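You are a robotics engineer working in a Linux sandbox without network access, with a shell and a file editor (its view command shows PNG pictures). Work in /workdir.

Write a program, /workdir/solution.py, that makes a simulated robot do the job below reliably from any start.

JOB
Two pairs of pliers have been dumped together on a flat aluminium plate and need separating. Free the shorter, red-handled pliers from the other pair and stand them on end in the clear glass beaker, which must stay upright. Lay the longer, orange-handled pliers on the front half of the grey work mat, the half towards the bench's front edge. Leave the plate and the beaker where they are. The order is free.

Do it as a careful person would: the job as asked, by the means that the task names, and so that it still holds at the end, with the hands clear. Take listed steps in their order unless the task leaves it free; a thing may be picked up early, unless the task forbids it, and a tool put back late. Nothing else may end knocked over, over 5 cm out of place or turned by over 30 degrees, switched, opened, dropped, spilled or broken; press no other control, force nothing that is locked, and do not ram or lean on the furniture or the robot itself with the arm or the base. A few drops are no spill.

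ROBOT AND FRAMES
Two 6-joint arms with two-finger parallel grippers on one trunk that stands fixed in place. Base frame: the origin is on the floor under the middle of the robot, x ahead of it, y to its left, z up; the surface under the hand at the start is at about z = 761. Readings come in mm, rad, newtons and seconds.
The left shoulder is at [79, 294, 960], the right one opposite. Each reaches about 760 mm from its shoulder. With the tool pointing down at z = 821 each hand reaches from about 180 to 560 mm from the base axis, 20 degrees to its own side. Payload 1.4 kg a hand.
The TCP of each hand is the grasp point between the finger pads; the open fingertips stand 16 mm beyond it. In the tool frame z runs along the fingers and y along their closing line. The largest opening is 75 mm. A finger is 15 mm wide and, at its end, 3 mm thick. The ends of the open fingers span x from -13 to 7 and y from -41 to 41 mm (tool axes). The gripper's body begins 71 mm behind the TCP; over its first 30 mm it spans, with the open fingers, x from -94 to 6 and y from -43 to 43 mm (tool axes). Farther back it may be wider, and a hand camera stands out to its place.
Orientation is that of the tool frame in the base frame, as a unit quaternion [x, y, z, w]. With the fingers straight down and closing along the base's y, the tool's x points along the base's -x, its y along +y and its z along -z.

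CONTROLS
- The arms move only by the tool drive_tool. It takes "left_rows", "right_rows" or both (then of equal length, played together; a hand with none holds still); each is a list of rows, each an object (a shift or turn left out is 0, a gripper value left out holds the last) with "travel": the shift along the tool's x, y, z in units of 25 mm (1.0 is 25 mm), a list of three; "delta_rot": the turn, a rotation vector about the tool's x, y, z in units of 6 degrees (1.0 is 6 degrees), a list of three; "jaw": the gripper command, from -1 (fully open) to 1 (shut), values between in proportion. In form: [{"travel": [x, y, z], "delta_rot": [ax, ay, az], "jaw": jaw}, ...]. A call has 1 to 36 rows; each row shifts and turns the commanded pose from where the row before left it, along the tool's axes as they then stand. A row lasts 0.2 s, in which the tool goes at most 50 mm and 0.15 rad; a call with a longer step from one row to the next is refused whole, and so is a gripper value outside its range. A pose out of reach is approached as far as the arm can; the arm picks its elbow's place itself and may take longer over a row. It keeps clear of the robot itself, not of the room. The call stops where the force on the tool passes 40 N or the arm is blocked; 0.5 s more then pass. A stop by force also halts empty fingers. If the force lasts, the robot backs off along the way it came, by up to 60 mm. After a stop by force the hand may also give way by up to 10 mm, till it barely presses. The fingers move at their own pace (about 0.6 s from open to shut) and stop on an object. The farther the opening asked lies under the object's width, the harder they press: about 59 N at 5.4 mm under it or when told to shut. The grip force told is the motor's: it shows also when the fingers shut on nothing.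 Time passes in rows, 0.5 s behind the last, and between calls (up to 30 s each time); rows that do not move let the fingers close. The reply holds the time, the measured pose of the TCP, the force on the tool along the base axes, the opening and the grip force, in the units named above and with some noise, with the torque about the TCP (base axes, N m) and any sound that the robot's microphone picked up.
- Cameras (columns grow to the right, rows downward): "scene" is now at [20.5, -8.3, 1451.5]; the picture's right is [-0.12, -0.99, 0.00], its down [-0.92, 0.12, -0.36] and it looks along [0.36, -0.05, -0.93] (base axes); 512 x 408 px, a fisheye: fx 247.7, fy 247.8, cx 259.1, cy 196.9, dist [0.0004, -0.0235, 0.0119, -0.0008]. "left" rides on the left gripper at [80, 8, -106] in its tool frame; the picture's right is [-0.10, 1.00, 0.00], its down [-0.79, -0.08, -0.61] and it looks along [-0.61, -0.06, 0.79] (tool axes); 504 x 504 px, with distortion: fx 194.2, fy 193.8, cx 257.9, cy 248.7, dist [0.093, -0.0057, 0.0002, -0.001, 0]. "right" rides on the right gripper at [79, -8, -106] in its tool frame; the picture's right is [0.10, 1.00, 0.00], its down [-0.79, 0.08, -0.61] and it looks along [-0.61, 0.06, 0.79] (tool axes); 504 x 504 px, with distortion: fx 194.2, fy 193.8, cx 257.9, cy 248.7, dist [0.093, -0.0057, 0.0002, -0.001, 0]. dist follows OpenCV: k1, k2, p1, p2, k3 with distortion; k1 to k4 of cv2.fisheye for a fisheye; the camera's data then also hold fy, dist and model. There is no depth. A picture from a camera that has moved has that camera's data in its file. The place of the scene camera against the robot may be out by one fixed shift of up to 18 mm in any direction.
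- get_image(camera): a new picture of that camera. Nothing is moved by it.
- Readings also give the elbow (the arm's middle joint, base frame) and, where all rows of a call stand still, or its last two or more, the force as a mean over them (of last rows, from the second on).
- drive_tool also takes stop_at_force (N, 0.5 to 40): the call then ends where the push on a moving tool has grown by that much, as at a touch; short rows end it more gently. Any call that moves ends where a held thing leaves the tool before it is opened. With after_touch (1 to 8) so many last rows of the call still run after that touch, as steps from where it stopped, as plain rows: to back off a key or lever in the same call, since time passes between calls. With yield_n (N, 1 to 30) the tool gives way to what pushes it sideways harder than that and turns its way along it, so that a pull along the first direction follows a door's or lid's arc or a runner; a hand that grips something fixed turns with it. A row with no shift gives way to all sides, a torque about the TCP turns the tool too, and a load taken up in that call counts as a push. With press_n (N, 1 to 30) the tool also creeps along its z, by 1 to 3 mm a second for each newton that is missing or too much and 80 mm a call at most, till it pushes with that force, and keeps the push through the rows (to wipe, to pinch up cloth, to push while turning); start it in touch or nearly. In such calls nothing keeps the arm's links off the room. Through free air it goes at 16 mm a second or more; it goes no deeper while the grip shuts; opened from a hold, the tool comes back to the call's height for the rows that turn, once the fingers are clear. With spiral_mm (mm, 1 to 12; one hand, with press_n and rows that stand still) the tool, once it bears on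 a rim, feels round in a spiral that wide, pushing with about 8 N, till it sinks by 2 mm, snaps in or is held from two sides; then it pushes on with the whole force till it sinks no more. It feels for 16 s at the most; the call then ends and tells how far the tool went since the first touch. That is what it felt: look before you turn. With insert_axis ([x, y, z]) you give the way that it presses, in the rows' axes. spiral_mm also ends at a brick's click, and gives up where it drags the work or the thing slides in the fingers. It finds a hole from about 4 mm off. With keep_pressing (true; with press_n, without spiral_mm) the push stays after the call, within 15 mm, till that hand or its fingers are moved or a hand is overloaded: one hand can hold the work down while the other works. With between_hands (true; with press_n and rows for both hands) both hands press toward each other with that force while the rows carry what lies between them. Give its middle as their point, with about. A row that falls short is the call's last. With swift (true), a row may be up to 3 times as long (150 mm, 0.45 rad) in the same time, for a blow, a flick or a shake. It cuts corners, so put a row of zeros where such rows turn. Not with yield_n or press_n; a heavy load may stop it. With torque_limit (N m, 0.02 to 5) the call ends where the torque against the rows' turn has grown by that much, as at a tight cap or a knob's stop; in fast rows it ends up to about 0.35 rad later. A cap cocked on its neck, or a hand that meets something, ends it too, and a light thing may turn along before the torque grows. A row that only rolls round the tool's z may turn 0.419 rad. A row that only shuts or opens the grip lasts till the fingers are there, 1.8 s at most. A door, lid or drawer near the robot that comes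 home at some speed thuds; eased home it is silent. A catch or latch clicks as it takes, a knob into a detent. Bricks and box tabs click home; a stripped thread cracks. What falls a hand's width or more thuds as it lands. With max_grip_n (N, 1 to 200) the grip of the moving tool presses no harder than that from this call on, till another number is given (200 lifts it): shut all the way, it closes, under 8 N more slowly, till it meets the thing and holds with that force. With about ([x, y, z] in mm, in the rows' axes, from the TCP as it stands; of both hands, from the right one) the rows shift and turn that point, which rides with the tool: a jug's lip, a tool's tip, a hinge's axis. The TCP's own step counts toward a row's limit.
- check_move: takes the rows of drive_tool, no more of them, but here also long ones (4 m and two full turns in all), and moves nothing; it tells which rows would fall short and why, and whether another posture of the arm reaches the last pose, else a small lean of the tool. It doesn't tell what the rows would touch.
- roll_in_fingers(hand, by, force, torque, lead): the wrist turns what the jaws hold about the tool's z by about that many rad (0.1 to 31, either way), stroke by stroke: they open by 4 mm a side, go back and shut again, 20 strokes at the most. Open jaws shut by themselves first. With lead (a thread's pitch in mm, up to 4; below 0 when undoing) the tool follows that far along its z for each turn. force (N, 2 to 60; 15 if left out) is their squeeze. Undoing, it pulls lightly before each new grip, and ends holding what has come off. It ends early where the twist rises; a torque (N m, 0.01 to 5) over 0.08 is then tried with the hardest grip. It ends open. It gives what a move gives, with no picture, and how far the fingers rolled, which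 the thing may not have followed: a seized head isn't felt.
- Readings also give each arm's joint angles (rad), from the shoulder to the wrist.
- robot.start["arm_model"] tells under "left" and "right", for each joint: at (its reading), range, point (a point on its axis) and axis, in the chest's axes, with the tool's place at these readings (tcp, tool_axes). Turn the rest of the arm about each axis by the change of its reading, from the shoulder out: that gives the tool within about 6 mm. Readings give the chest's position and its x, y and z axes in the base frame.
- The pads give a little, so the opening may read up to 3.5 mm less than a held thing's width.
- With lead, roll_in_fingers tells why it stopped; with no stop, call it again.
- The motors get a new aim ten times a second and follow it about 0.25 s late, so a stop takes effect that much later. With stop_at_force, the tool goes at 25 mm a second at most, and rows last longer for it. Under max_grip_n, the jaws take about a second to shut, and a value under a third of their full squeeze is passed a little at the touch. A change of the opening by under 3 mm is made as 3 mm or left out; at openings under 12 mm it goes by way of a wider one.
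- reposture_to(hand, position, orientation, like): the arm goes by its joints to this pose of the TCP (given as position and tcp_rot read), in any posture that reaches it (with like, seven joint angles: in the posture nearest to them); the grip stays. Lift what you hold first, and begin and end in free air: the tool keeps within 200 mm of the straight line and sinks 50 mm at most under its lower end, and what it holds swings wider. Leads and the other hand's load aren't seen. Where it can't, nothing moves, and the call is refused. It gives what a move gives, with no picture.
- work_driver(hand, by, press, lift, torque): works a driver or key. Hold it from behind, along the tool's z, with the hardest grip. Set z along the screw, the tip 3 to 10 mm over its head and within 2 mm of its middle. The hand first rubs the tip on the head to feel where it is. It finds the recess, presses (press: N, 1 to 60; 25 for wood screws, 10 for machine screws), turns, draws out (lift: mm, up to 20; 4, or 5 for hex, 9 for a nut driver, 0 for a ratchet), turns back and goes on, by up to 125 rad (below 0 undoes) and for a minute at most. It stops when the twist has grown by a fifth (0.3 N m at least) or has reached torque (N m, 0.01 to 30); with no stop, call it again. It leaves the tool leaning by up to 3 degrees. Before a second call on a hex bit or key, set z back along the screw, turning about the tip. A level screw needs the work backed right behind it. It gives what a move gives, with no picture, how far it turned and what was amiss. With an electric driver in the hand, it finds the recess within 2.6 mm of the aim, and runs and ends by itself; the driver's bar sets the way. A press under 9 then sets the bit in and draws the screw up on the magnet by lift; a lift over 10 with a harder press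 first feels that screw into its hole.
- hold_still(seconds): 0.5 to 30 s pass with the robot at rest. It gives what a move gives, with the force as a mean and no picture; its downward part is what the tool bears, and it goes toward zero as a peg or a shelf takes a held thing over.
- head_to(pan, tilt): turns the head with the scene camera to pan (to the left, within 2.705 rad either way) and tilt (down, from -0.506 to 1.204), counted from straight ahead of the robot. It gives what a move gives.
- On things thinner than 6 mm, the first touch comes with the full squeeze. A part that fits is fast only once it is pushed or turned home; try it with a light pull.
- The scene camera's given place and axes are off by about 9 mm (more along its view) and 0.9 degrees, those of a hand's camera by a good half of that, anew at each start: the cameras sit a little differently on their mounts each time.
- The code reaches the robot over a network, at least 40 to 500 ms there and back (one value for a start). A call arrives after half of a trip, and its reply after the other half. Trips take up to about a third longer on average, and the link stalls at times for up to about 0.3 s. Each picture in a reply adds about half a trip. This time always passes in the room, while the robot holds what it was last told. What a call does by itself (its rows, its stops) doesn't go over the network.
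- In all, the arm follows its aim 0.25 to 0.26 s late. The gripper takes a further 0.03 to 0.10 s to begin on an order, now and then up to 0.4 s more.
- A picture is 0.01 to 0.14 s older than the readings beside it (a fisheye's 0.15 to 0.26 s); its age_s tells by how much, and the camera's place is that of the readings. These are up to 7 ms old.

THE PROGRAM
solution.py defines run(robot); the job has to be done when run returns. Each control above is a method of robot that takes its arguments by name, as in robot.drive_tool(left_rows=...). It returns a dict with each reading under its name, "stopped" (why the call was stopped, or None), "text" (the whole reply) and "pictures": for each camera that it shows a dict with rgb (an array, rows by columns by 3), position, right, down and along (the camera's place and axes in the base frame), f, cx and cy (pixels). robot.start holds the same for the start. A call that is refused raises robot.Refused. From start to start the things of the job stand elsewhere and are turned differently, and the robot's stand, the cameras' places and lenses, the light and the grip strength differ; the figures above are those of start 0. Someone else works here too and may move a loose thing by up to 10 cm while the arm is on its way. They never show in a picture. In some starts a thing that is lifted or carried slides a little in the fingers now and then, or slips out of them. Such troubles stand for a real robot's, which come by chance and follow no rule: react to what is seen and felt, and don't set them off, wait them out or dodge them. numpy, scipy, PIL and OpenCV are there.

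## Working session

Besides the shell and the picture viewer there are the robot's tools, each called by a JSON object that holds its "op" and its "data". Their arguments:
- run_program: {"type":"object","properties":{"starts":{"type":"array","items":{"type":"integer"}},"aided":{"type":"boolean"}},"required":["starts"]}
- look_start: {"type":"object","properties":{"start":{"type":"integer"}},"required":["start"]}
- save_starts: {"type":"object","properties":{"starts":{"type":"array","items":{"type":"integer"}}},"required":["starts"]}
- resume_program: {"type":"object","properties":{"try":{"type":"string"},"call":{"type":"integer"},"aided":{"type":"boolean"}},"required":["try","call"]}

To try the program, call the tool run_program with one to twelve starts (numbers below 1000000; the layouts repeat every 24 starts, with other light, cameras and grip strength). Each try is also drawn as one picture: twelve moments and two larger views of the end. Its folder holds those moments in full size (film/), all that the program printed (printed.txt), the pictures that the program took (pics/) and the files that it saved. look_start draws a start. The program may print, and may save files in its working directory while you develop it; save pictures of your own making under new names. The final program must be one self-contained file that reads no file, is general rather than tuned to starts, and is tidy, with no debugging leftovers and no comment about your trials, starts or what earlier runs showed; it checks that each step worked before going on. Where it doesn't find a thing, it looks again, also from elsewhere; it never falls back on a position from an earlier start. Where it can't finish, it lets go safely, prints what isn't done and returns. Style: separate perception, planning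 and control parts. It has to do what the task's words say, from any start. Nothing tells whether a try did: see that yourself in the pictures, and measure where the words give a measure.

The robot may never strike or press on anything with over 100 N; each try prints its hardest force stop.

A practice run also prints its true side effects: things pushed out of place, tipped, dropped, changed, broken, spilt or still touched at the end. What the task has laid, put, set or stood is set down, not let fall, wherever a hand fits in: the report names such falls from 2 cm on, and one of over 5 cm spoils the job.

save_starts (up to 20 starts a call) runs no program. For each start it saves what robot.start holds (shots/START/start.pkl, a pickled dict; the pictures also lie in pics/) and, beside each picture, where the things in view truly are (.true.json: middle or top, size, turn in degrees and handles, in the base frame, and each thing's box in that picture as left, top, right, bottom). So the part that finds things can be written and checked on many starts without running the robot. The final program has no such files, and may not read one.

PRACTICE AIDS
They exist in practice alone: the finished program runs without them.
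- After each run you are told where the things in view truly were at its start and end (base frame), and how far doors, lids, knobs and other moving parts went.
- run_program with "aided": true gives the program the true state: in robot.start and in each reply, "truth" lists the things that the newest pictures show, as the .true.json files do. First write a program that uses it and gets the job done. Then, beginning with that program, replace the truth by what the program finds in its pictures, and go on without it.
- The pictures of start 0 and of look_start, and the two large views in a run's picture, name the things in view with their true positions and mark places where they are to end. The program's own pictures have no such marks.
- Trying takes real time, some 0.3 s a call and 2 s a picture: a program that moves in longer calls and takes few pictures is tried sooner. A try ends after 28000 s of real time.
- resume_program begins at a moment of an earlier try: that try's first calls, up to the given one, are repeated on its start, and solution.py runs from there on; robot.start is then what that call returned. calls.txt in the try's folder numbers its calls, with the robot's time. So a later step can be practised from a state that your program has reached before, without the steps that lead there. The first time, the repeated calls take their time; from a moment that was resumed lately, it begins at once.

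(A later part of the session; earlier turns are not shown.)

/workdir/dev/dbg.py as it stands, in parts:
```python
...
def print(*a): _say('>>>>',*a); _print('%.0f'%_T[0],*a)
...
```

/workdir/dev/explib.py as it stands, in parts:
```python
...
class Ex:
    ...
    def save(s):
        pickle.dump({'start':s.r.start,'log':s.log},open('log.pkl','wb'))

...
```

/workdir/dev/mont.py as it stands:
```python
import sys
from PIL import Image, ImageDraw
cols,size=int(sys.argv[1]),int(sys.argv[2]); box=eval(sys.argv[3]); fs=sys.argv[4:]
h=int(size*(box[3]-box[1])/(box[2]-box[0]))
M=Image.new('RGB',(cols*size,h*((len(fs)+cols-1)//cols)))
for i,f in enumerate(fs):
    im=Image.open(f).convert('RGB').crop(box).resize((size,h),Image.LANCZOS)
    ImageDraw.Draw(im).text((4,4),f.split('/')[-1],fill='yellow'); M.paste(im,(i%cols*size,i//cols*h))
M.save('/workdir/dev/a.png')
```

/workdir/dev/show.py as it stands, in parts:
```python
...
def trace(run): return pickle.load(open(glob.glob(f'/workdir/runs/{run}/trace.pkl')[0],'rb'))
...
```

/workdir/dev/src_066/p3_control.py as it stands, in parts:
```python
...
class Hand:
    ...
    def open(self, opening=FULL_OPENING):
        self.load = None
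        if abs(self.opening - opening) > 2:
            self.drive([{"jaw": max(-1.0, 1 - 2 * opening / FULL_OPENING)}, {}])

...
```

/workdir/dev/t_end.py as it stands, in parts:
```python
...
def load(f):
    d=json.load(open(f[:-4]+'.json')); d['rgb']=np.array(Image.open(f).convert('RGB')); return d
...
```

```bash
cd /workdir; cd runs/066_start161; ls pics/*.png | head -60 | sed 's/pics.//' | tr '\n' ' '; echo; sed -n 1,110p calls.txt | awk '{printf "%s:%s:%s  ",$1,$2,substr($4,1,5)}'; cd ../..; python3 dev/mont.py 6 260 "(0,0,504,504)" $(ls runs/066_start161/pics/*.png | grep -v "000_" | head -30)
```

```text
000_left.png 000_right.png 000_scene.png 005_scene.png 008_left.png 010_left.png 017_left.png 021_left.png 034_left.png 039_left.png 044_left.png 061_scene.png 064_scene.png 067_scene.png 069_scene.png 071_scene.png 073_scene.png 075_scene.png 077_scene.png 079_scene.png 081_scene.png 083_scene.png 085_scene.png 087_scene.png 089_scene.png 092_right.png 095_right.png 102_right.png 105_right.png 117_right.png 120_right.png 122_right.png 126_right.png 142_right.png 151_scene.png 153_scene.png 155_scene.png 157_scene.png 159_scene.png 161_scene.png 163_scene.png 165_scene.png 167_scene.png 169_scene.png 171_scene.png 173_scene.png 175_scene.png 177_scene.png 179_scene.png 181_scene.png 184_right.png 190_right.png 197_right.png 203_right.png 216_scene.png 218_right.png 220_right.png 222_right.png 228_right.png 242_scene.png 
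1:3.4:drive  2:7.3:drive  3:9.0:head_  4:9.4:get_i  5:18.0:drive  6:18.4:get_i  7:21.5:drive  8:21.9:get_i  9:23.7:drive  10:24.8:drive  11:25.9:drive  12:27.0:drive  13:28.1:drive  14:28.5:get_i  15:30.3:drive  16:31.4:drive  17:31.8:get_i  18:33.6:drive  19:34.7:drive  20:35.8:drive  21:36.9:drive  22:43.2:drive  23:44.3:drive  24:45.9:drive  25:48.2:drive  26:50.3:drive  27:50.7:get_i  28:59.5:drive  29:61.6:drive  30:63.6:drive  31:64.0:get_i  32:66.5:drive  33:67.8:drive  34:68.9:drive  35:69.3:get_i  36:71.4:drive  37:72.8:drive  38:74.8:drive  39:76.6:drive  40:78.3:drive  41:79.5:drive  42:81.2:drive  43:82.5:drive  44:84.5:drive  45:85.8:drive  46:93.4:drive  47:94.8:head_  48:95.2:get_i  49:100.7:head_  50:101.1:get_i  51:106.8:head_  52:107.2:get_i  53:112.4:head_  54:112.8:get_i  55:118.0:head_  56:118.4:get_i  57:123.9:head_  58:124.2:get_i  59:129.4:head_  60:129.8:get_i  61:135.2:head_  62:135.6:get_i  63:140.9:head_  64:141.3:get_i  65:146.4:head_  66:146.8:get_i  67:151.8:head_  68:152.2:get_i  69:157.5:head_  70:157.9:get_i  71:163.0:head_  72:163.3:get_i  73:168.6:head_  74:168.9:get_i  75:183.5:drive  76:183.8:get_i  77:188.4:drive  78:190.5:drive  79:190.9:get_i  80:192.6:drive  81:193.7:drive  82:194.8:drive  83:195.9:drive  84:197.0:drive  85:197.4:get_i  86:198.9:drive  87:200.0:drive  88:200.4:get_i  89:201.9:drive  90:203.0:drive  91:204.1:drive  92:205.2:drive  93:206.3:drive  94:207.4:drive  95:208.5:drive  96:210.3:drive  97:212.6:drive  98:214.7:drive  99:215.1:get_i  100:220.9:drive  101:221.3:get_i  102:222.9:drive  103:223.3:get_i  104:225.5:drive  105:226.6:drive  106:227.0:get_i  107:228.4:drive  108:229.5:drive  109:230.6:drive  110:231.7:drive  
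```

View /workdir/dev/a.png

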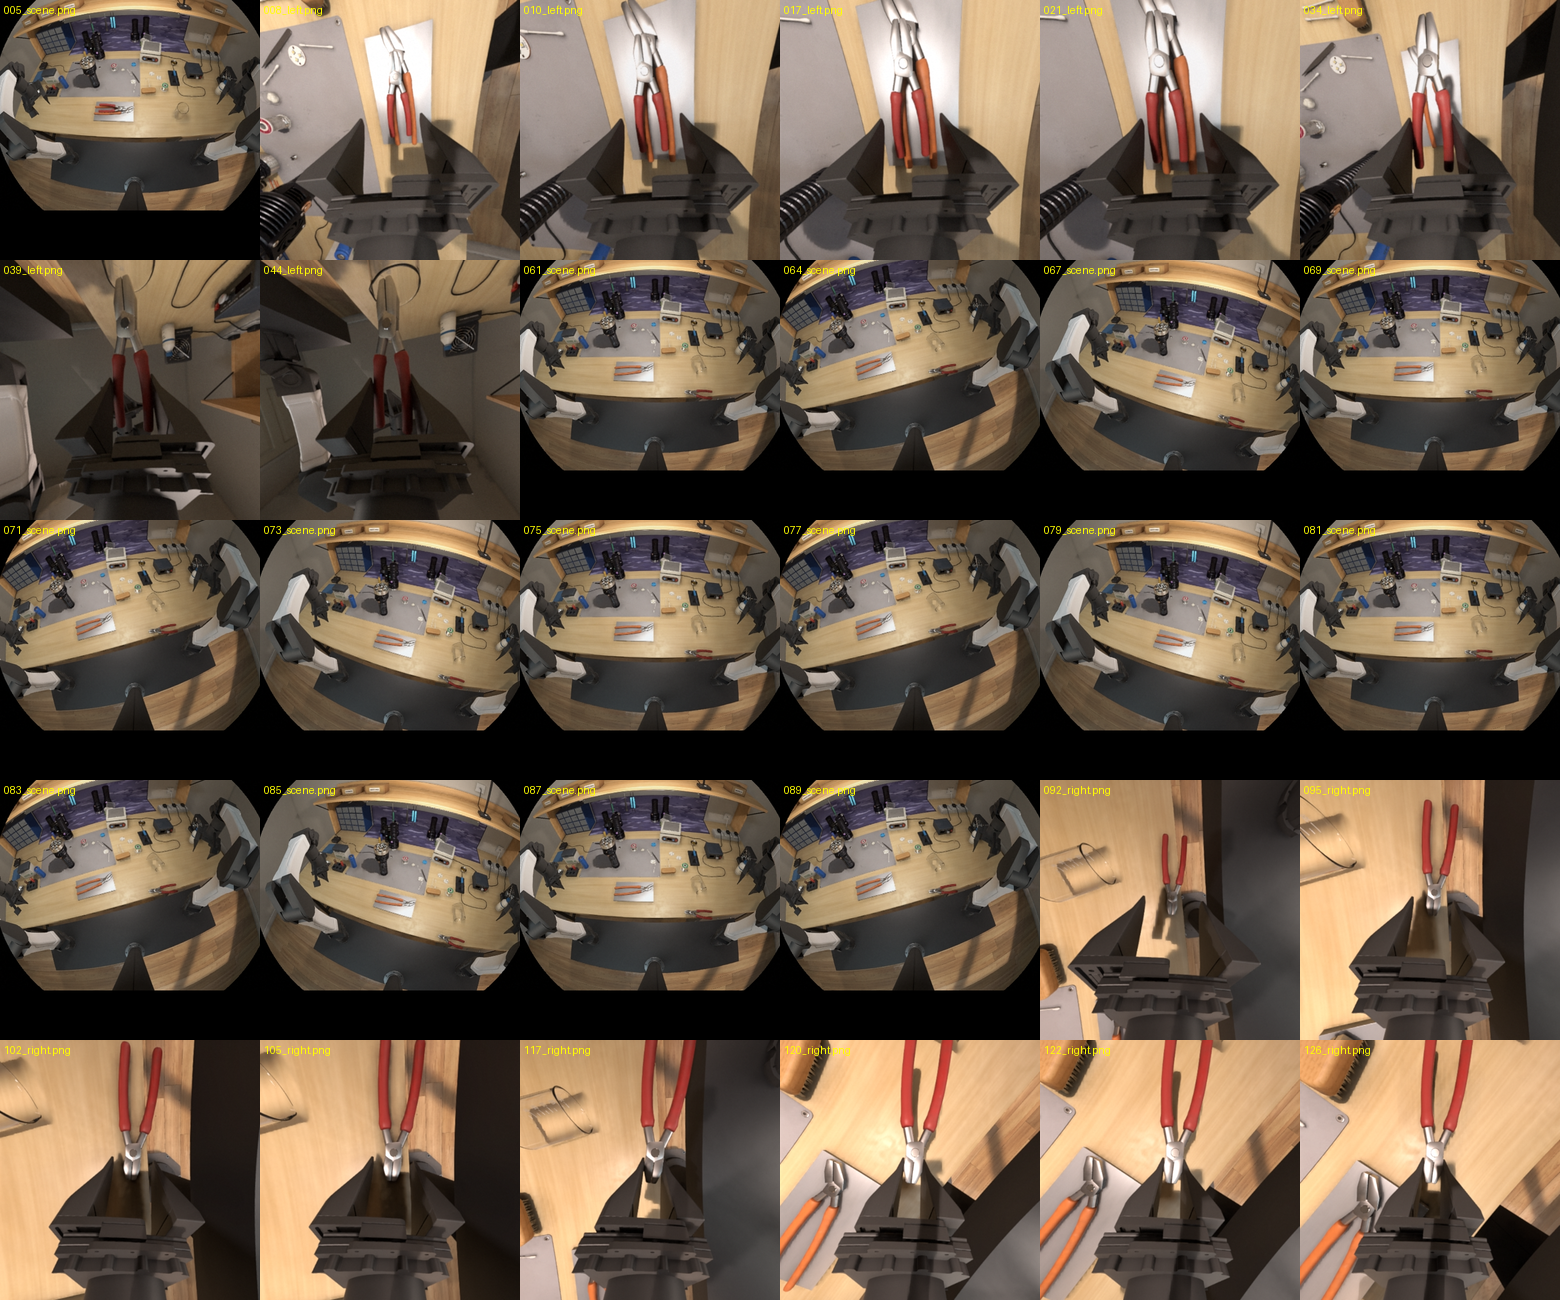

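```bash
cd /workdir; ls runs/066_start161/film; python3 - <<'E'
import json,glob,numpy as np
for f in ['034','039','044']:
    d=json.load(open(f'/workdir/runs/066_start161/pics/{f}_left.json')); print(f,{k:(np.round(v,2).tolist() if k in('position','along') else None) for k,v in d.items() if k in('position','along')}, list(d))
E
cat dev/dbg.py | head -90; python3 dev/mont.py 3 500 "(130,0,400,270)" runs/066_start161/pics/0{34,39,44}_left.png
```

```text
00_0s.png
01_136s.png
02_316s.png
03_394s.png
04_493s.png
05_539s.png
06_572s.png
07_606s.png
08_681s.png
09_702s.png
10_791s.png
11_804s.png
034 {'position': [362.2, 137.1, 1048.1], 'along': [0.04, 0.19, -0.98]} ['position', 'right', 'down', 'along', 'f', 'cx', 'cy', 'fy', 'dist', 'model', 'age_s']
039 {'position': [353.2, -74.5, 1007.3], 'along': [-0.06, -1.0, 0.01]} ['position', 'right', 'down', 'along', 'f', 'cx', 'cy', 'fy', 'dist', 'model', 'age_s']
044 {'position': [381.0, -63.5, 962.2], 'along': [-0.23, -0.97, 0.13]} ['position', 'right', 'down', 'along', 'f', 'cx', 'cy', 'fy', 'dist', 'model', 'age_s']


# ---- development trace (not part of the final file) ----
import pickle as _pk, traceback as _tb
np.set_printoptions(precision=1, suppress=True, linewidth=220)
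_LOG=[]; _T=[0.0]; _LAST=[None]
def _ypr(T): return Rotation.from_matrix(T[:3,:3]).as_euler('ZYX',degrees=True)
_F=open('trace.txt','w'); _print=print
def _say(*a): _print('%5.1f'%_T[0],*a,file=_F,flush=True)
def print(*a): _say('>>>>',*a); _print('%.0f'%_T[0],*a)
def _pl(m): return m and dict(cue=m.shape.cue,pose=m.pose,splay=m.splay,hits=m.hits,visible=m.visible)
def _rec(kind,view,**k): _LOG.append(dict(kind=kind,pic=view._pic,n=view._n,pose=view.pose.copy(),**k))
_vi=View.__init__; _N=[0]
def _vinit(s,p): _vi(s,p); s._pic=p; _N[0]+=1; s._n=_N[0]
View.__init__=_vinit
def _wrap(name,fn):
    o=globals()[name]
    def w(*a,**k):
        r=o(*a,**k); fn(r,*a,**k); return r
    globals()[name]=w
def _wrapm(cls,name,after=None,before=None):
    o=getattr(cls,name)
    def w(*a,**k):
        b=before(*a,**k) if before else None
        r=o(*a,**k)
        if after: after(r,b,*a,**k)
        return r
    setattr(cls,name,w)
_wrap('best_of',lambda r,*a:_LAST.__setitem__(0,r))
def _q(m): l=m or _LAST[0]; return ('' if m else 'FAILED ')+'%d/%d'%(l.hits,l.visible)
def _held(m,view,tool,load):
    l=m or _LAST[0]; d=inverse(load.pose)@inverse(tool)@l.pose; _rec('held',view,m=_pl(l),tool=tool,load=_pl(load))
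    _say('  #%d held'%view._n,_q(m),'change',d[:3,3],_ypr(d),'grip at',(inverse(l.pose)@tool)[:3,3],'splay %.1f'%(l.splay/DEG))
_wrap('find_held',_held)
_wrap('shows_behind',lambda r,v,*a:_say('  #%d behind'%v._n,r,_q(_LAST[0])))
def _rim(m,view,rim,reach,*a):
    if not m: return _say('  #%d rim FAILED'%view._n)
    l=m; _rec('rim',view,m=_pl(l),rim=rim,reach=reach); _say('  #%d rim'%view._n,_q(m),l.pose[:3,3]-rim[:3,3],_ypr(inverse(rim)@l.pose))
_wrap('find_rim',_rim)
_wrap('find_plate',lambda m,v,p,*a:(_rec('plate',v,m=_pl(m or _LAST[0]),plate=p),m or _say('  #%d plate'%v._n,_q(m))))
_wrap('find_ground',lambda m,v,sc,pv,*a:(_rec('ground',v,pts=carry((m or _LAST[0]).pose,(m or _LAST[0]).shape.points)),_say('  #%d ground'%v._n,_q(m))))
def _near(m,v,pair,reach,*a):
    l=m or _LAST[0]; _rec('near',v,m=_pl(l),pair=_pl(pair),reach=reach); _say('  #%d near'%v._n,_q(m),l.pose[:3,3],_ypr(l.pose),'splay %.1f'%(l.splay/DEG))
_wrap('find_near',_near)
_wrap('find_propped',lambda m,v,*a:_say('  #%d propped'%v._n,_q(m),_LAST[0].pose[:3,3],_ypr(_LAST[0].pose)))
_wrap('standing_hits',lambda m,v,rim:m>20 and _say('  standing',m))
def _scene(sc,view,*a,**k):
    _rec('scene',view,scene=sc and dict(mat=sc.mat,plate=sc.plate,rim=sc.rim,stands=sc.red_stands,lying=[_pl(v) for v in sc.lying.values()]))
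    if sc is None: return _say('scene None')
    _say('#%d SCENE plate'%view._n,None if sc.plate is None else sc.plate[:2,3],'rim',None if sc.rim is None else sc.rim[:2,3],'stands',sc.red_stands,{k.cue:np.r_[v.pose[:3,3],_ypr(v.pose)[0],v.splay/DEG,v.hits].round().astype(int).tolist() for k,v in sc.lying.items()})
_wrap('read_scene',_scene)
_wrapm(Hand,'look',lambda v,b,h:_rec('look',v,tool=h.pose,reading=h.reading,aim=h.aim,opening=h.opening,side=h.side,shifts=list(h.finger_shifts),load=_pl(h.load)))
_wrapm(Hand,'tie',lambda r,b,h,v,*a:r and (_rec('tie',v,offset=h.offset,twist=h.twist),_say('  #%d tie'%v._n,'d',h.pose[:3,3]-b[:3,3],'offset',h.offset,'twist',np.degrees(turn_between(np.eye(4),h.twist)))),lambda h,*a:h.pose)
_wrapm(Hand,'move',lambda r,b,h,g,*a,**k:_say('  move to',g[:3,3],'left',h.pose[:3,3]-g[:3,3],'%.1fdeg'%np.degrees(gap(h.pose,g)[1]),'lag',h.reading[:3,3]-h.aim[:3,3]))
_wrapm(Hand,'sweep',lambda r,b,h,*a,**k:_say('  sweep',h.side,h.opening,h.reading[:3,3],'lag',h.reading[:3,3]-h.aim[:3,3],'%.1fdeg'%np.degrees(gap(h.aim,h.reading)[1])))
_wrapm(Hand,'touch_down',lambda r,b,h,*a:_say('  touch',r,'F',h.support,*(('lowest z',h.lowest.round(1),'ypr',_ypr(h.pose@h.load.pose)) if h.load else ('tips z',carry(h.pose,FINGER_END)[:,2].min().round(1))),'lag',h.reading[:3,3]-h.aim[:3,3]))
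_wrapm(Hand,'shut',lambda r,b,h,*a:_say('  shut' if h.load is None else '  squeeze',h.opening,'fingers',len(h.finger_shifts),h.finger_shifts and np.median(h.finger_shifts,0)))
_wrapm(Planner,'best_grip',lambda r,b,p,hs,pl,*a:_say('PICK',pl.shape.cue,[getattr(x,'__name__',x) for x in a],r and ('%.2f'%r.rating,r.hand.side,round(carry(r.pose,FINGER_END)[:,0].mean()),int(np.sign(r.pose[0,0])),round(np.degrees(np.arcsin(r.pose[2,0]))),float(round(r.pose[1,3],1)),round(r.opening))))
_wrapm(Job,'stand',before=lambda j,h,*a:(lambda r:_say('STAND %.2f'%r[0],round(yaw_of(r[1])/DEG),'dip %.0f'%(upright_dip(h.load)/DEG)))(j.planner.stand(h,h.load)))
def _lay(j,h,spots,*a):
    r,s=j.planner.lay(h,h.load,spots); _say('LAY %.2f'%r,s is not None and (carry(s,(41,0,0)),_ypr(s).round()))
_wrapm(Job,'lay',before=_lay)
class _Spy:
    def __init__(s,r): s._r=r
    def __getattr__(s,n):
        a=getattr(s._r,n)
        if n in('start','Refused'): return a
        def f(**k):
            r=a(**k); _T[0]=r.get('time',_T[0]); t=r.get('text','')
            if r.get('stopped') or 'short' in t or 'sound' in t.lower() or 'heard' in t.lower(): _say('  !!',n,r.get('stopped'),'|',[l[:200] for l in t.split('\n') if 'short' in l or 'sound' in l.lower() or 'heard' in l.lower()][:3])
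            if 'truth' in r and n=='get_image': _LOG.append(dict(kind='truth',n=_N[0]+1,truth=r['truth']))
            return r
        return f
_run=run
if 'FEW' in globals(): Job.ATTEMPTS=FEW
def run(robot):
    if 'left' not in robot.start.get('pictures',{}):
        robot.start.update({k:v for k,v in robot.hold_still(seconds=.5).items() if k!='pictures'})
        robot.start['pictures']={s:robot.get_image(camera=s)['pictures'][s] for s in('left','right')}
    try: _run(_Spy(robot))
    except Exception: print(_tb.format_exc())
    finally: _print('T %.0f'%_T[0]); _pk.dump(dict(start=robot.start,log=_LOG),open('trace.pkl','wb'))
```

View /workdir/dev/a.png

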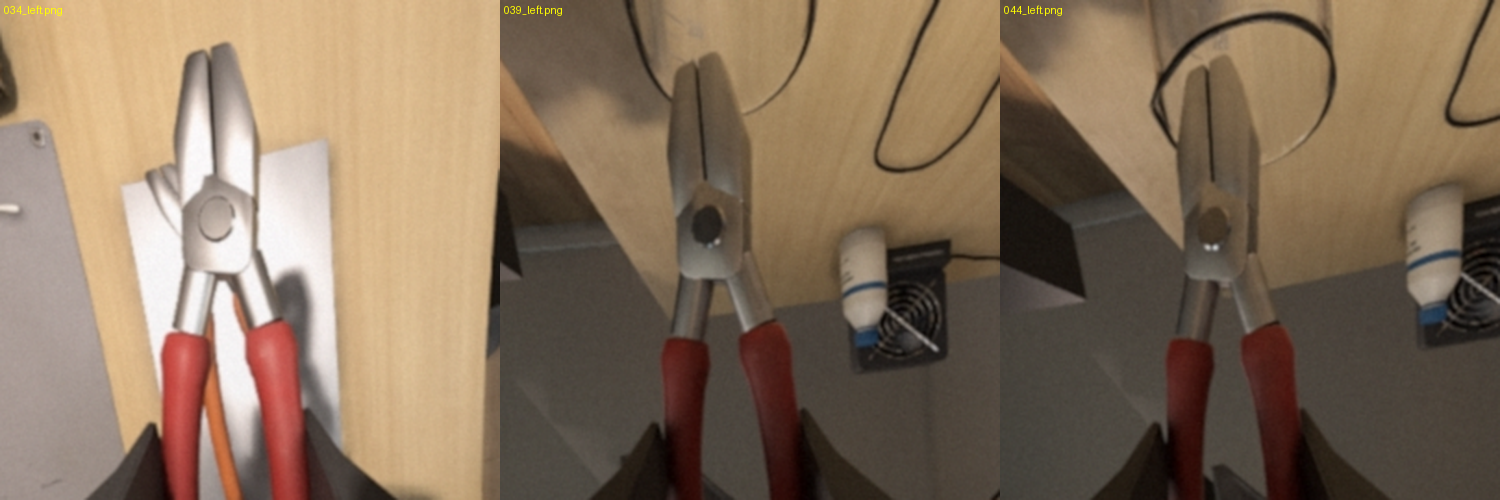

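```bash
cd /workdir
cat > solution.py <<'E'
def run(robot):
    s=robot.start; print('t',s.get('time'),'open',s.get('left_gripper_width'),s.get('left_gripper_force'))
    out=[]
    for i in range(14):
        r=robot.hold_still(seconds=1); out.append('%.0f:%.1f'%(r['time'],r['left_gripper_width']))
    print(*out)
E
```

```text
(no output)
```

{"op": "resume_program", "data": {"try": "066_start161", "call": 28}}

```text
start 161: the program ran to its end; ended at 86 s after 14 calls; force stops 0; side effects: pliers is still touched; pliers/arm is still touched; picture: runs/067_start161/film.png
truly, at the start (base frame, mm): pliers middle [370.0, 135.0, 789.0], turned -91.0 degrees; beaker top [349.0, -267.0, 765.0], turned -26.0 degrees; water pump pliers middle [370.0, 129.0, 777.0], turned -90.0 degrees; grey work mat top [580.0, 265.0, 762.0], turned -90.0 degrees; lab beaker middle [347.0, -266.0, 808.0], turned -26.0 degrees; aluminium cooling plate middle [370.0, 130.0, 765.0], turned -90.0 degrees; nail brush middle [510.0, -85.0, 778.0], turned -85.0 degrees; solder spool middle [541.0, -196.0, 782.0], turned -60.0 degrees; cotton swab middle [545.0, 5.0, 764.0], turned -10.0 degrees; big fan flashlight middle [573.0, 278.0, 882.0], turned 73.0 degrees; cotton swab middle [592.0, -94.0, 763.0], turned 4.0 degrees; cotton swab middle [596.0, -72.0, 763.0], turned -3.0 degrees; led board middle [600.0, 15.0, 764.0], turned -90.0 degrees; soldering iron middle [644.0, -280.0, 807.0], turned 0.0 degrees; led board middle [640.0, -170.0, 762.0], turned -10.0 degrees; fine tweezers arm middle [634.0, -4.0, 765.0], turned to -0.0 degrees (shut 0.0, open 2.0)
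truly, at the end (base frame, mm): pliers middle [336.0, -160.0, 988.0], turned 141.0 degrees; beaker top [349.0, -267.0, 765.0], turned -26.0 degrees; water pump pliers middle [374.0, 131.0, 777.0], turned -84.0 degrees; lab beaker middle [347.0, -266.0, 808.0], turned -26.0 degrees; nail brush middle [510.0, -85.0, 778.0], turned -85.0 degrees; solder spool middle [541.0, -196.0, 782.0], turned -60.0 degrees; cotton swab middle [592.0, -94.0, 763.0], turned 4.0 degrees; cotton swab middle [545.0, 5.0, 764.0], turned -10.0 degrees; soldering iron middle [644.0, -280.0, 807.0], turned 0.0 degrees; alcohol bottle cap middle [525.0, -635.0, 894.0], turned -80.0 degrees; aluminium cooling plate middle [370.0, 130.0, 765.0], turned -90.0 degrees; soldering iron cord middle [543.0, -400.0, 767.0]; led board middle [640.0, -170.0, 762.0], turned -10.0 degrees; led board middle [600.0, 15.0, 764.0], turned -90.0 degrees; soldering iron stand middle [640.0, -280.0, 788.0], turned -90.0 degrees; alcohol bottle middle [525.0, -635.0, 830.0], turned -80.0 degrees
truly, parts that move: fine tweezers arm turns from 0 (shut) to 2 (open) degrees: -0 at the start, -0 to -0 on the way, -0 at the end; solder station heat dial turns from -120 (shut) to 120 (open) degrees: -120 at the start, -120 to -120 on the way, -120 at the end
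t 59.5 open 52.8 49.6
61:52.8 63:52.8 65:52.8 67:52.8 69:52.8 71:52.8 73:52.8 75:52.8 77:52.8 78:52.8 80:52.8 82:52.8 84:52.8 86:52.8
```

{"op": "resume_program", "data": {"try": "066_start161", "call": 34}}

```text
start 161: the program ran to its end; ended at 95 s after 14 calls; force stops 0; side effects: pliers is still touched; pliers/arm is still touched; picture: runs/068_start161/film.png
truly, at the start (base frame, mm): pliers middle [370.0, 135.0, 789.0], turned -91.0 degrees; beaker top [349.0, -267.0, 765.0], turned -26.0 degrees; water pump pliers middle [370.0, 129.0, 777.0], turned -90.0 degrees; grey work mat top [580.0, 265.0, 762.0], turned -90.0 degrees; lab beaker middle [347.0, -266.0, 808.0], turned -26.0 degrees; aluminium cooling plate middle [370.0, 130.0, 765.0], turned -90.0 degrees; nail brush middle [510.0, -85.0, 778.0], turned -85.0 degrees; solder spool middle [541.0, -196.0, 782.0], turned -60.0 degrees; cotton swab middle [545.0, 5.0, 764.0], turned -10.0 degrees; big fan flashlight middle [573.0, 278.0, 882.0], turned 73.0 degrees; cotton swab middle [592.0, -94.0, 763.0], turned 4.0 degrees; cotton swab middle [596.0, -72.0, 763.0], turned -3.0 degrees; led board middle [600.0, 15.0, 764.0], turned -90.0 degrees; soldering iron middle [644.0, -280.0, 807.0], turned 0.0 degrees; led board middle [640.0, -170.0, 762.0], turned -10.0 degrees; fine tweezers arm middle [634.0, -4.0, 765.0], turned to -0.0 degrees (shut 0.0, open 2.0)
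truly, at the end (base frame, mm): pliers middle [347.0, -215.0, 965.0], turned -22.0 degrees; water pump pliers middle [374.0, 131.0, 777.0], turned -84.0 degrees; grey work mat top [580.0, 265.0, 762.0], turned -90.0 degrees; lab beaker middle [347.0, -266.0, 808.0], turned -26.0 degrees; solder spool middle [541.0, -196.0, 782.0], turned -60.0 degrees; nail brush middle [510.0, -85.0, 778.0], turned -85.0 degrees; soldering iron middle [644.0, -280.0, 807.0], turned 0.0 degrees; cotton swab middle [592.0, -94.0, 763.0], turned 4.0 degrees; soldering iron cord middle [543.0, -400.0, 767.0]; cotton swab middle [596.0, -72.0, 763.0], turned -3.0 degrees; cotton swab middle [545.0, 5.0, 764.0], turned -10.0 degrees; soldering iron stand middle [640.0, -280.0, 788.0], turned -90.0 degrees; led board middle [640.0, -170.0, 762.0], turned -10.0 degrees; alcohol bottle cap middle [525.0, -635.0, 894.0], turned -80.0 degrees; aluminium cooling plate middle [370.0, 130.0, 765.0], turned -90.0 degrees; led board middle [600.0, 15.0, 764.0], turned -90.0 degrees
truly, parts that move: fine tweezers arm turns from 0 (shut) to 2 (open) degrees: -0 at the start, -0 to -0 on the way, -0 at the end
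t 68.2 open 50.1 49.1
70:50.1 72:50.1 74:50.1 76:50.1 78:50.1 80:50.1 82:50.1 83:50.1 85:50.1 87:50.1 89:50.1 91:49.8 93:49.8 95:49.8
```

{"op": "resume_program", "data": {"try": "066_start161", "call": 26}}

```text
start 161: the program ran to its end; ended at 77 s after 14 calls; force stops 0; side effects: pliers is still touched; pliers/arm is still touched; picture: runs/069_start161/film.png
truly, at the start (base frame, mm): pliers middle [370.0, 135.0, 789.0], turned -91.0 degrees; beaker top [349.0, -267.0, 765.0], turned -26.0 degrees; water pump pliers middle [370.0, 129.0, 777.0], turned -90.0 degrees; grey work mat top [580.0, 265.0, 762.0], turned -90.0 degrees; lab beaker middle [347.0, -266.0, 808.0], turned -26.0 degrees; aluminium cooling plate middle [370.0, 130.0, 765.0], turned -90.0 degrees; nail brush middle [510.0, -85.0, 778.0], turned -85.0 degrees; solder spool middle [541.0, -196.0, 782.0], turned -60.0 degrees; cotton swab middle [545.0, 5.0, 764.0], turned -10.0 degrees; big fan flashlight middle [573.0, 278.0, 882.0], turned 73.0 degrees; cotton swab middle [592.0, -94.0, 763.0], turned 4.0 degrees; cotton swab middle [596.0, -72.0, 763.0], turned -3.0 degrees; led board middle [600.0, 15.0, 764.0], turned -90.0 degrees; soldering iron middle [644.0, -280.0, 807.0], turned 0.0 degrees; led board middle [640.0, -170.0, 762.0], turned -10.0 degrees; fine tweezers arm middle [634.0, -4.0, 765.0], turned to -0.0 degrees (shut 0.0, open 2.0)
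truly, at the end (base frame, mm): pliers middle [356.0, 138.0, 911.0], turned -94.0 degrees; beaker top [349.0, -267.0, 765.0], turned -26.0 degrees; water pump pliers middle [374.0, 131.0, 777.0], turned -84.0 degrees; aluminium cooling plate middle [370.0, 130.0, 765.0], turned -90.0 degrees; big fan flashlight middle [573.0, 278.0, 882.0], turned 73.0 degrees; cotton swab middle [545.0, 5.0, 764.0], turned -10.0 degrees; lab beaker middle [347.0, -266.0, 808.0], turned -26.0 degrees; nail brush middle [510.0, -85.0, 778.0], turned -85.0 degrees; led board middle [600.0, 15.0, 764.0], turned -90.0 degrees; fine tweezers arm middle [634.0, -4.0, 765.0], turned to -0.0 degrees (shut 0.0, open 2.0); fine tweezers middle [643.0, 1.0, 763.0], turned 28.0 degrees; cotton swab middle [592.0, -94.0, 763.0], turned 4.0 degrees; cotton swab middle [688.0, 45.0, 764.0], turned -151.0 degrees; alcohol bottle cap middle [525.0, -635.0, 894.0], turned -80.0 degrees; solder spool middle [723.0, 160.0, 783.0], turned -113.0 degrees; flux pot middle [713.0, 94.0, 771.0], turned -90.0 degrees
truly, parts that move: fine tweezers arm turns from 0 (shut) to 2 (open) degrees: -0 at the start, -0 to -0 on the way, -0 at the end; solder station heat dial turns from -120 (shut) to 120 (open) degrees: -120 at the start, -120 to -120 on the way, -120 at the end
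t 50.3 open 52.8 49.6
52:52.8 54:52.8 56:52.8 58:52.8 60:52.8 62:52.8 64:52.8 66:52.8 67:52.8 69:52.8 71:52.8 73:52.8 75:52.8 77:52.8
```

```bash
cd /workdir; cd dev; cat > t_roll.py <<'E'
from show import *
import os,re
from multiprocessing import Pool
def one(f):
    run=f.split('/')[-2]
    try: L=pickle.load(open(f,'rb'))['log']
    except Exception: return []
    txt=open(f[:-3]+'txt').read().split('\n') if os.path.exists(f[:-3]+'txt') else []
    out=[];cur=[]
    held={e['n']:e for e in L if e['kind']=='held'}
    def flush():
        if len(cur)>1 and cur[0][1]>40:
            o=np.array([c[1] for c in cur]); 
            if o[0]-o.min()>0.7:
                n=cur[-1][0]; i=max([k for k,l in enumerate(txt) if '#%d '%n in l] or [0])
                nxt=[l for l in txt[i:i+14] if '>>>>' in l][:1]
                out.append('%s %s roll %s -> %s'%(run[:3]+'_'+run[9:],o.round(1).tolist(),[c[2] for c in cur],nxt[0][19:62] if nxt else 'ok'))
            else: out.append(None)
    for e in L:
        if e['kind']=='look':
            if e['load'] and e['load']['cue']=='red':
                h=held.get(e['n']); r=None
                if h: M=np.linalg.inv(h['tool'])@h['m']['pose']; r=int(round(np.degrees(np.arcsin(M[1,2]))))
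                cur.append((e['n'],e['opening'],r))
            else: flush(); cur=[]
        elif e['kind']=='scene': flush(); cur=[]
    flush(); return out
fs=[f for f in sorted(glob.glob('/workdir/runs/*/trace.pkl')) if int(f.split('/')[-2][:3])>=19]
with Pool(4) as P: R=sum(P.map(one,fs),[])
print(len(R),'carries'); print('\n'.join(r for r in R if r))
E
timeout 500 python3 t_roll.py | cut -c1-190
cd ..; cat > solution.py <<'E'
import numpy as np
from scipy.spatial.transform import Rotation as R
FORCE=18
def run(robot):
    r=robot.hold_still(seconds=.5); out=[r['left_gripper_width']]
    if FORCE:
        r=robot.drive_tool(left_rows=[{"jaw":1.0},{},{}],max_grip_n=FORCE); out+=['eased',r['left_gripper_width'],r['left_gripper_force']]
    T=R.from_quat(r['left_tcp_rot'])
    for d,turn in [((-2,7,8),0.03)]*2+[((0,10,4),0.02)]*2+[((0,12,0),-0.1)]*4:
        r=robot.drive_tool(left_rows=[{"travel":(T.inv().apply(d)/25).tolist(),"delta_rot":[0,turn/0.1047,0]}]*3)
        T=R.from_quat(r['left_tcp_rot']); out.append(r['left_gripper_width'])
        if r['left_gripper_width']<6: break
    print(*out, r['left_position'], T.as_matrix()[:,2].round(2))
E
```

```text
180 carries
019_13 [53.5, 52.3, 52.3, 52.3, 52.3, 50.8] roll [-7, 0, -1, -1, -1, -1] -> ok
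019_18 [53.4, 52.8, 52.8, 52.5, 52.5, 52.5] roll [-8, -7, -7, -8, -8, -8] -> ok
019_20 [53.6, 52.4, 52.4, 52.4, 52.4, 51.6] roll [-6, 0, 0, -1, -1, -1] -> ok
019_6 [53.0, 50.3, 50.3, 50.3, 50.3, 50.0] roll [-6, 0, -1, -1, -1, -1] -> ok
019_8 [54.4, 53.6, 53.6, 53.6, 53.6, 53.6] roll [4, 0, 0, 0, 0, 0] -> ok
020_11 [53.8, 52.9, 52.9, 52.9, 52.9, 52.9] roll [-1, -2, -2, -2, -2, -2] -> ok
021_30 [53.5, 51.4, 51.4, 51.4, 51.4, 51.4] roll [0, 0, 0, 0, 0, 0] -> ok
021_31 [53.7, 52.5, 52.5, 52.5, 52.5, 52.2] roll [0, 0, 0, 0, 1, 1] -> ok
021_32 [53.2, 52.4, 51.0, 51.0, 51.0, 50.8] roll [-9, 0, -1, -1, -1, -1] -> ok
021_34 [53.4, 52.4, 52.0, 52.0, 52.0, 52.0] roll [-9, 0, 0, 0, 0, 0] -> ok
022_38 [53.4, 52.6, 52.6, 52.6, 52.6, 52.6] roll [-8, 0, 0, 0, 0, 0] -> ok
022_39 [52.8, 52.0, 52.0, 51.2, 51.2, 51.2] roll [2, 0, -2, -3, -3, -3] -> ok
022_40 [53.5, 52.8, 52.8, 52.8, 52.8, 52.8] roll [-7, 0, -1, -1, -1, -1] -> ok
022_44 [53.8, 50.4] roll [-7, 0] ->  the red pliers have slipped out of the fin
023_40 [53.7, 52.9] roll [-9, 0] ->  induced.
031_59 [52.8, 52.2, 52.2, 49.8, 49.8, 49.8] roll [-12, -1, -1, -1, -1, -1] -> ok
032_62 [53.6, 53.0, 52.4, 52.4, 52.4, 52.4] roll [-6, -5, -5, -5, -5, -6] -> ok
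032_69 [53.4, 53.4, 52.6, 52.6, 52.6, 52.6] roll [0, 0, 0, 0, 0, 0] -> ok
034_63 [53.6, 52.9, 52.9, 52.9, 52.9, 52.8] roll [-3, -3, -3, -3, -3, -3] -> ok
035_13 [53.5, 53.5, 53.3, 53.3, 53.3, 52.5] roll [-8, 0, -1, -1, 0, -1] -> ok
035_24 [54.7, 54.0, 53.6, 53.6, 53.6, 53.6] roll [2, 1, 1, 1, 1, 1] -> ok
035_31 [51.9, 51.0, 51.0, 51.0, 51.0] roll [0, -5, -5, -6, -6] -> ok
035_31 [53.7, 53.1, 51.9, 51.9, 51.9, 51.9] roll [1, 1, 1, 1, 1, 1] -> ok
035_34 [53.4, 52.4, 52.4, 52.4, 52.4, 52.4] roll [2, -1, -1, -1, -1, -1] -> ok
035_35 [53.2, 53.2, 53.2, 53.2, 53.2, 52.0] roll [-6, 0, 0, 0, 0, 0] -> ok
035_44 [52.8, 52.5, 52.5, 51.7, 51.7, 51.5, 51.5, 51.5] roll [-9, -1, -1, -1, -2, -2, -2, -2] -> ok
035_60 [54.2, 52.6, 52.6, 52.6, 52.6, 52.6] roll [-9, -5, -6, -6, -6, -6] -> ok
035_63 [53.4, 52.6, 52.6, 50.8, 50.7, 50.7] roll [-7, -1, -1, -2, -2, -2] -> ok
039_72 [53.2, 53.2, 53.2, 52.8, 52.4, 52.4, 52.4] roll [-10, -1, 0, 0, 0, 0, 0] -> ok
039_74 [53.5, 52.1, 52.1, 52.1, 52.1, 50.1] roll [-9, -7, -7, -8, -8, -15] -> ok
039_78 [52.7, 51.5, 51.5, 51.5, 51.5, 51.5, 51.5] roll [-9, 0, 0, 0, 0, 0, 0] -> ok
039_80 [55.2, 53.4, 53.1, 52.4, 52.4, 52.4] roll [-4, -3, -3, -3, -4, -4] -> ok
039_81 [54.0, 54.0, 54.0, 52.9, 52.9, 52.9] roll [-1, -1, -1, -1, -1, -1] -> ok
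040_83 [54.9, 54.2, 54.2, 54.2, 54.2, 54.1] roll [-7, 0, 0, 0, 0, 0] -> ok
040_84 [54.2, 52.4, 52.4, 52.4, 52.4, 52.4] roll [-9, -5, -5, -6, -6, -6] -> ok
040_85 [52.8, 51.8, 51.8, 51.8, 51.8, 51.8] roll [-7, 0, -1, -1, -1, -2] -> ok
040_89 [53.1, 50.9, 50.9, 50.9, 50.9, 50.6] roll [-7, -4, -5, -5, -5, -5] ->  the red pliers have slipped out of the fin
040_91 [53.6, 52.4, 52.4, 52.4, 52.4, 52.4, 52.4] roll [0, 0, 0, 0, 0, 0, 1] -> ok
044_89 [54.1, 52.8, 52.8, 52.8, 52.8, 53.1] roll [0, 0, -1, -1, -1, -2] -> ok
047_109 [53.5, 51.8, 51.8, 51.8, 51.8, 52.2] roll [0, -1, -1, -1, 0, 0] -> ok
053_109 [53.6, 53.2, 53.2, 53.2, 53.2, 52.9, 52.9] roll [0, 0, 0, -1, -1, -1, -1] -> ok
053_109 [53.8, 53.2, 52.6, 52.6, 52.6, 52.9] roll [0, -1, -1, -1, -1, -1] -> : the orange pliers do not lie on the mat's
062_79 [51.6, 51.6, 49.4, 49.4, 48.7] roll [-1, -1, -1, -1, -1] -> ok
062_83 [53.5, 52.6] roll [0, 0] ->  induced.
062_83 [53.7, 52.6, 52.6, 52.6, 52.6, 52.6, 52.9] roll [0, 0, 0, 0, 0, 0, 0] -> ok
```

{"op": "resume_program", "data": {"try": "066_start161", "call": 34}}

```text
start 161: the program ran to its end; ended at 83 s after 10 calls; force stops 0; side effects: pliers is still touched; pliers/arm is still touched; picture: runs/070_start161/film.png
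truly, at the start (base frame, mm): pliers middle [370.0, 135.0, 789.0], turned -91.0 degrees; beaker top [349.0, -267.0, 765.0], turned -26.0 degrees; water pump pliers middle [370.0, 129.0, 777.0], turned -90.0 degrees; grey work mat top [580.0, 265.0, 762.0], turned -90.0 degrees; lab beaker middle [347.0, -266.0, 808.0], turned -26.0 degrees; aluminium cooling plate middle [370.0, 130.0, 765.0], turned -90.0 degrees; nail brush middle [510.0, -85.0, 778.0], turned -85.0 degrees; solder spool middle [541.0, -196.0, 782.0], turned -60.0 degrees; cotton swab middle [545.0, 5.0, 764.0], turned -10.0 degrees; big fan flashlight middle [573.0, 278.0, 882.0], turned 73.0 degrees; cotton swab middle [592.0, -94.0, 763.0], turned 4.0 degrees; cotton swab middle [596.0, -72.0, 763.0], turned -3.0 degrees; led board middle [600.0, 15.0, 764.0], turned -90.0 degrees; soldering iron middle [644.0, -280.0, 807.0], turned 0.0 degrees; led board middle [640.0, -170.0, 762.0], turned -10.0 degrees; fine tweezers arm middle [634.0, -4.0, 765.0], turned to -0.0 degrees (shut 0.0, open 2.0)
truly, at the end (base frame, mm): pliers middle [316.0, -11.0, 1055.0], turned -92.0 degrees; water pump pliers middle [374.0, 131.0, 777.0], turned -84.0 degrees; lab beaker middle [347.0, -266.0, 808.0], turned -26.0 degrees; aluminium cooling plate middle [370.0, 130.0, 765.0], turned -90.0 degrees; nail brush middle [510.0, -85.0, 778.0], turned -85.0 degrees; alcohol bottle cap middle [525.0, -635.0, 894.0], turned -80.0 degrees; soldering iron cord middle [543.0, -400.0, 767.0]; big fan flashlight middle [573.0, 278.0, 882.0], turned 73.0 degrees; alcohol bottle middle [525.0, -635.0, 830.0], turned -80.0 degrees; solder spool middle [541.0, -196.0, 782.0], turned -60.0 degrees; cotton swab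 middle [592.0, -94.0, 763.0], turned 4.0 degrees; fine tweezers arm middle [634.0, -4.0, 765.0], turned to -0.0 degrees (shut 0.0, open 2.0); solder station heat dial middle [629.0, -461.0, 795.0], turned to -120.0 degrees (shut -120.0, open 120.0); soldering iron middle [644.0, -280.0, 807.0], turned 0.0 degrees
truly, parts that move: fine tweezers arm turns from 0 (shut) to 2 (open) degrees: -0 at the start, -0 to -0 on the way, -0 at the end; solder station heat dial turns from -120 (shut) to 120 (open) degrees: -120 at the start, -120 to -120 on the way, -120 at the end
50.1 eased 50.4 21.3 50.4 50.4 50.4 50.4 50.4 50.4 50.1 50.1 [339.4, 12.9, 1056.5] [-0.18 -0.98  0.11]
```

```bash
cd /workdir; sed -i 's/^FORCE=18/FORCE=0/' solution.py; ls runs/066_start165/pics/*.png | sed 's/.*pics.//' | tr '\n' ' '
```

```text
000_left.png 000_right.png 000_scene.png 005_scene.png 008_left.png 011_left.png 017_left.png 019_left.png 026_left.png 032_left.png 034_left.png 037_left.png 050_left.png 058_scene.png 062_left.png 065_left.png 069_left.png 071_left.png 083_left.png 087_left.png 091_left.png 096_left.png 098_left.png 112_left.png 120_scene.png 123_left.png 126_left.png 130_left.png 134_left.png 148_left.png 153_scene.png 157_left.png 160_left.png 165_left.png 170_left.png 186_scene.png 189_left.png 192_left.png 198_left.png 204_left.png 219_scene.png 221_left.png 225_left.png 228_left.png 234_left.png 250_scene.png 252_left.png 258_left.png 261_left.png 267_left.png 282_scene.png 284_scene.png 286_scene.png 288_scene.png 290_scene.png 292_scene.png 294_scene.png 296_scene.png 298_scene.png 300_scene.png 302_scene.png 304_scene.png 306_scene.png 308_scene.png 310_scene.png 312_scene.png 314_scene.png 316_scene.png 318_scene.png 320_scene.png 322_scene.png 
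```

{"op": "resume_program", "data": {"try": "066_start161", "call": 34}}

```text
start 161: the program ran to its end; ended at 81 s after 9 calls; force stops 0; side effects: pliers is still touched; pliers/arm is still touched; picture: runs/071_start161/film.png
truly, at the start (base frame, mm): pliers middle [370.0, 135.0, 789.0], turned -91.0 degrees; beaker top [349.0, -267.0, 765.0], turned -26.0 degrees; water pump pliers middle [370.0, 129.0, 777.0], turned -90.0 degrees; grey work mat top [580.0, 265.0, 762.0], turned -90.0 degrees; lab beaker middle [347.0, -266.0, 808.0], turned -26.0 degrees; aluminium cooling plate middle [370.0, 130.0, 765.0], turned -90.0 degrees; nail brush middle [510.0, -85.0, 778.0], turned -85.0 degrees; solder spool middle [541.0, -196.0, 782.0], turned -60.0 degrees; cotton swab middle [545.0, 5.0, 764.0], turned -10.0 degrees; big fan flashlight middle [573.0, 278.0, 882.0], turned 73.0 degrees; cotton swab middle [592.0, -94.0, 763.0], turned 4.0 degrees; cotton swab middle [596.0, -72.0, 763.0], turned -3.0 degrees; led board middle [600.0, 15.0, 764.0], turned -90.0 degrees; soldering iron middle [644.0, -280.0, 807.0], turned 0.0 degrees; led board middle [640.0, -170.0, 762.0], turned -10.0 degrees; fine tweezers arm middle [634.0, -4.0, 765.0], turned to -0.0 degrees (shut 0.0, open 2.0)
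truly, at the end (base frame, mm): pliers middle [315.0, -11.0, 1054.0], turned -92.0 degrees; water pump pliers middle [374.0, 131.0, 777.0], turned -84.0 degrees; lab beaker middle [347.0, -266.0, 808.0], turned -26.0 degrees; aluminium cooling plate middle [370.0, 130.0, 765.0], turned -90.0 degrees; nail brush middle [510.0, -85.0, 778.0], turned -85.0 degrees; alcohol bottle cap middle [525.0, -635.0, 894.0], turned -80.0 degrees; soldering iron cord middle [543.0, -400.0, 767.0]; big fan flashlight middle [573.0, 278.0, 882.0], turned 73.0 degrees; alcohol bottle middle [525.0, -635.0, 830.0], turned -80.0 degrees; solder spool middle [541.0, -196.0, 782.0], turned -60.0 degrees; cotton swab middle [592.0, -94.0, 763.0], turned 4.0 degrees; fine tweezers arm middle [634.0, -4.0, 765.0], turned to -0.0 degrees (shut 0.0, open 2.0); solder station heat dial middle [629.0, -461.0, 795.0], turned to -120.0 degrees (shut -120.0, open 120.0); soldering iron middle [644.0, -280.0, 807.0], turned 0.0 degrees
truly, parts that move: fine tweezers arm turns from 0 (shut) to 2 (open) degrees: -0 at the start, -0 to -0 on the way, -0 at the end; solder station heat dial turns from -120 (shut) to 120 (open) degrees: -120 at the start, -120 to -120 on the way, -120 at the end
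50.1 50.1 50.1 50.1 50.1 49.8 49.8 49.8 49.8 [338.4, 12.9, 1055.5] [-0.18 -0.98  0.11]
```

```bash
cd /workdir; cat > solution.py <<'E'
def run(robot):
    s=robot.start; print('t',s.get('time'),'open',s.get('left_gripper_width'),s.get('left_position'),s.get('left_joint angles'),s.get('stopped'))
    r=robot.hold_still(seconds=2); print(r['left_gripper_width'])
E
python3 dev/mont.py 4 380 "(0,0,504,504)" runs/066_start165/pics/{148_left,157_left,160_left,165_left,170_left,204_left,234_left,267_left}.png; cp dev/a.png dev/b.png;  python3 dev/mont.py 3 500 "(170,110,340,240)" runs/066_start165/pics/{120,153,282}_scene.png; python3 -c "
from PIL import Image
a,b=Image.open('/workdir/dev/a.png'),Image.open('/workdir/dev/b.png'); M=Image.new('RGB',(1520,a.height+b.height)); M.paste(a,(0,0)); M.paste(b,(0,a.height)); M.save('/workdir/dev/a.png')"
```

```text
(no output)
```

{"op": "resume_program", "data": {"try": "066_start161", "call": 37}}

```text
start 161: the program ran to its end; ended at 75 s after 1 calls; force stops 0; side effects: pliers is still touched; pliers/arm is still touched; picture: runs/072_start161/film.png
truly, at the start (base frame, mm): pliers middle [370.0, 135.0, 789.0], turned -91.0 degrees; beaker top [349.0, -267.0, 765.0], turned -26.0 degrees; water pump pliers middle [370.0, 129.0, 777.0], turned -90.0 degrees; grey work mat top [580.0, 265.0, 762.0], turned -90.0 degrees; lab beaker middle [347.0, -266.0, 808.0], turned -26.0 degrees; aluminium cooling plate middle [370.0, 130.0, 765.0], turned -90.0 degrees; nail brush middle [510.0, -85.0, 778.0], turned -85.0 degrees; solder spool middle [541.0, -196.0, 782.0], turned -60.0 degrees; cotton swab middle [545.0, 5.0, 764.0], turned -10.0 degrees; big fan flashlight middle [573.0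, 278.0, 882.0], turned 73.0 degrees; cotton swab middle [592.0, -94.0, 763.0], turned 4.0 degrees; cotton swab middle [596.0, -72.0, 763.0], turned -3.0 degrees; led board middle [600.0, 15.0, 764.0], turned -90.0 degrees; soldering iron middle [644.0, -280.0, 807.0], turned 0.0 degrees; led board middle [640.0, -170.0, 762.0], turned -10.0 degrees; fine tweezers arm middle [634.0, -4.0, 765.0], turned to -0.0 degrees (shut 0.0, open 2.0)
truly, at the end (base frame, mm): pliers middle [354.0, -233.0, 990.0], turned 103.0 degrees; water pump pliers middle [374.0, 131.0, 777.0], turned -84.0 degrees; lab beaker middle [347.0, -266.0, 808.0], turned -26.0 degrees; solder spool middle [541.0, -196.0, 782.0], turned -60.0 degrees; nail brush middle [510.0, -85.0, 778.0], turned -85.0 degrees; soldering iron middle [644.0, -280.0, 807.0], turned 0.0 degrees; soldering iron cord middle [543.0, -400.0, 767.0]; cotton swab middle [592.0, -94.0, 763.0], turned 4.0 degrees; alcohol bottle cap middle [525.0, -635.0, 894.0], turned -80.0 degrees; soldering iron stand middle [640.0, -280.0, 788.0], turned -90.0 degrees; led board middle [640.0, -170.0, 762.0], turned -10.0 degrees; alcohol bottle middle [525.0, -635.0, 830.0], turned -80.0 degrees; solder station heat dial middle [629.0, -461.0, 795.0], turned to -120.0 degrees (shut -120.0, open 120.0); led board middle [680.0, -120.0, 762.0], turned -50.0 degrees; aluminium cooling plate middle [370.0, 130.0, 765.0], turned -90.0 degrees
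truly, parts that move: fine tweezers arm turns from 0 (shut) to 2 (open) degrees: -0 at the start, -0 to -0 on the way, -0 at the end; solder station heat dial turns from -120 (shut) to 120 (open) degrees: -120 at the start, -120 to -120 on the way, -120 at the end
t 71.9 open 49.8 [359.9, -213.8, 1008.5] [0.916, 0.862, 0.0, 0.686, 0.822, 1.012, -0.354] None
49.8
```

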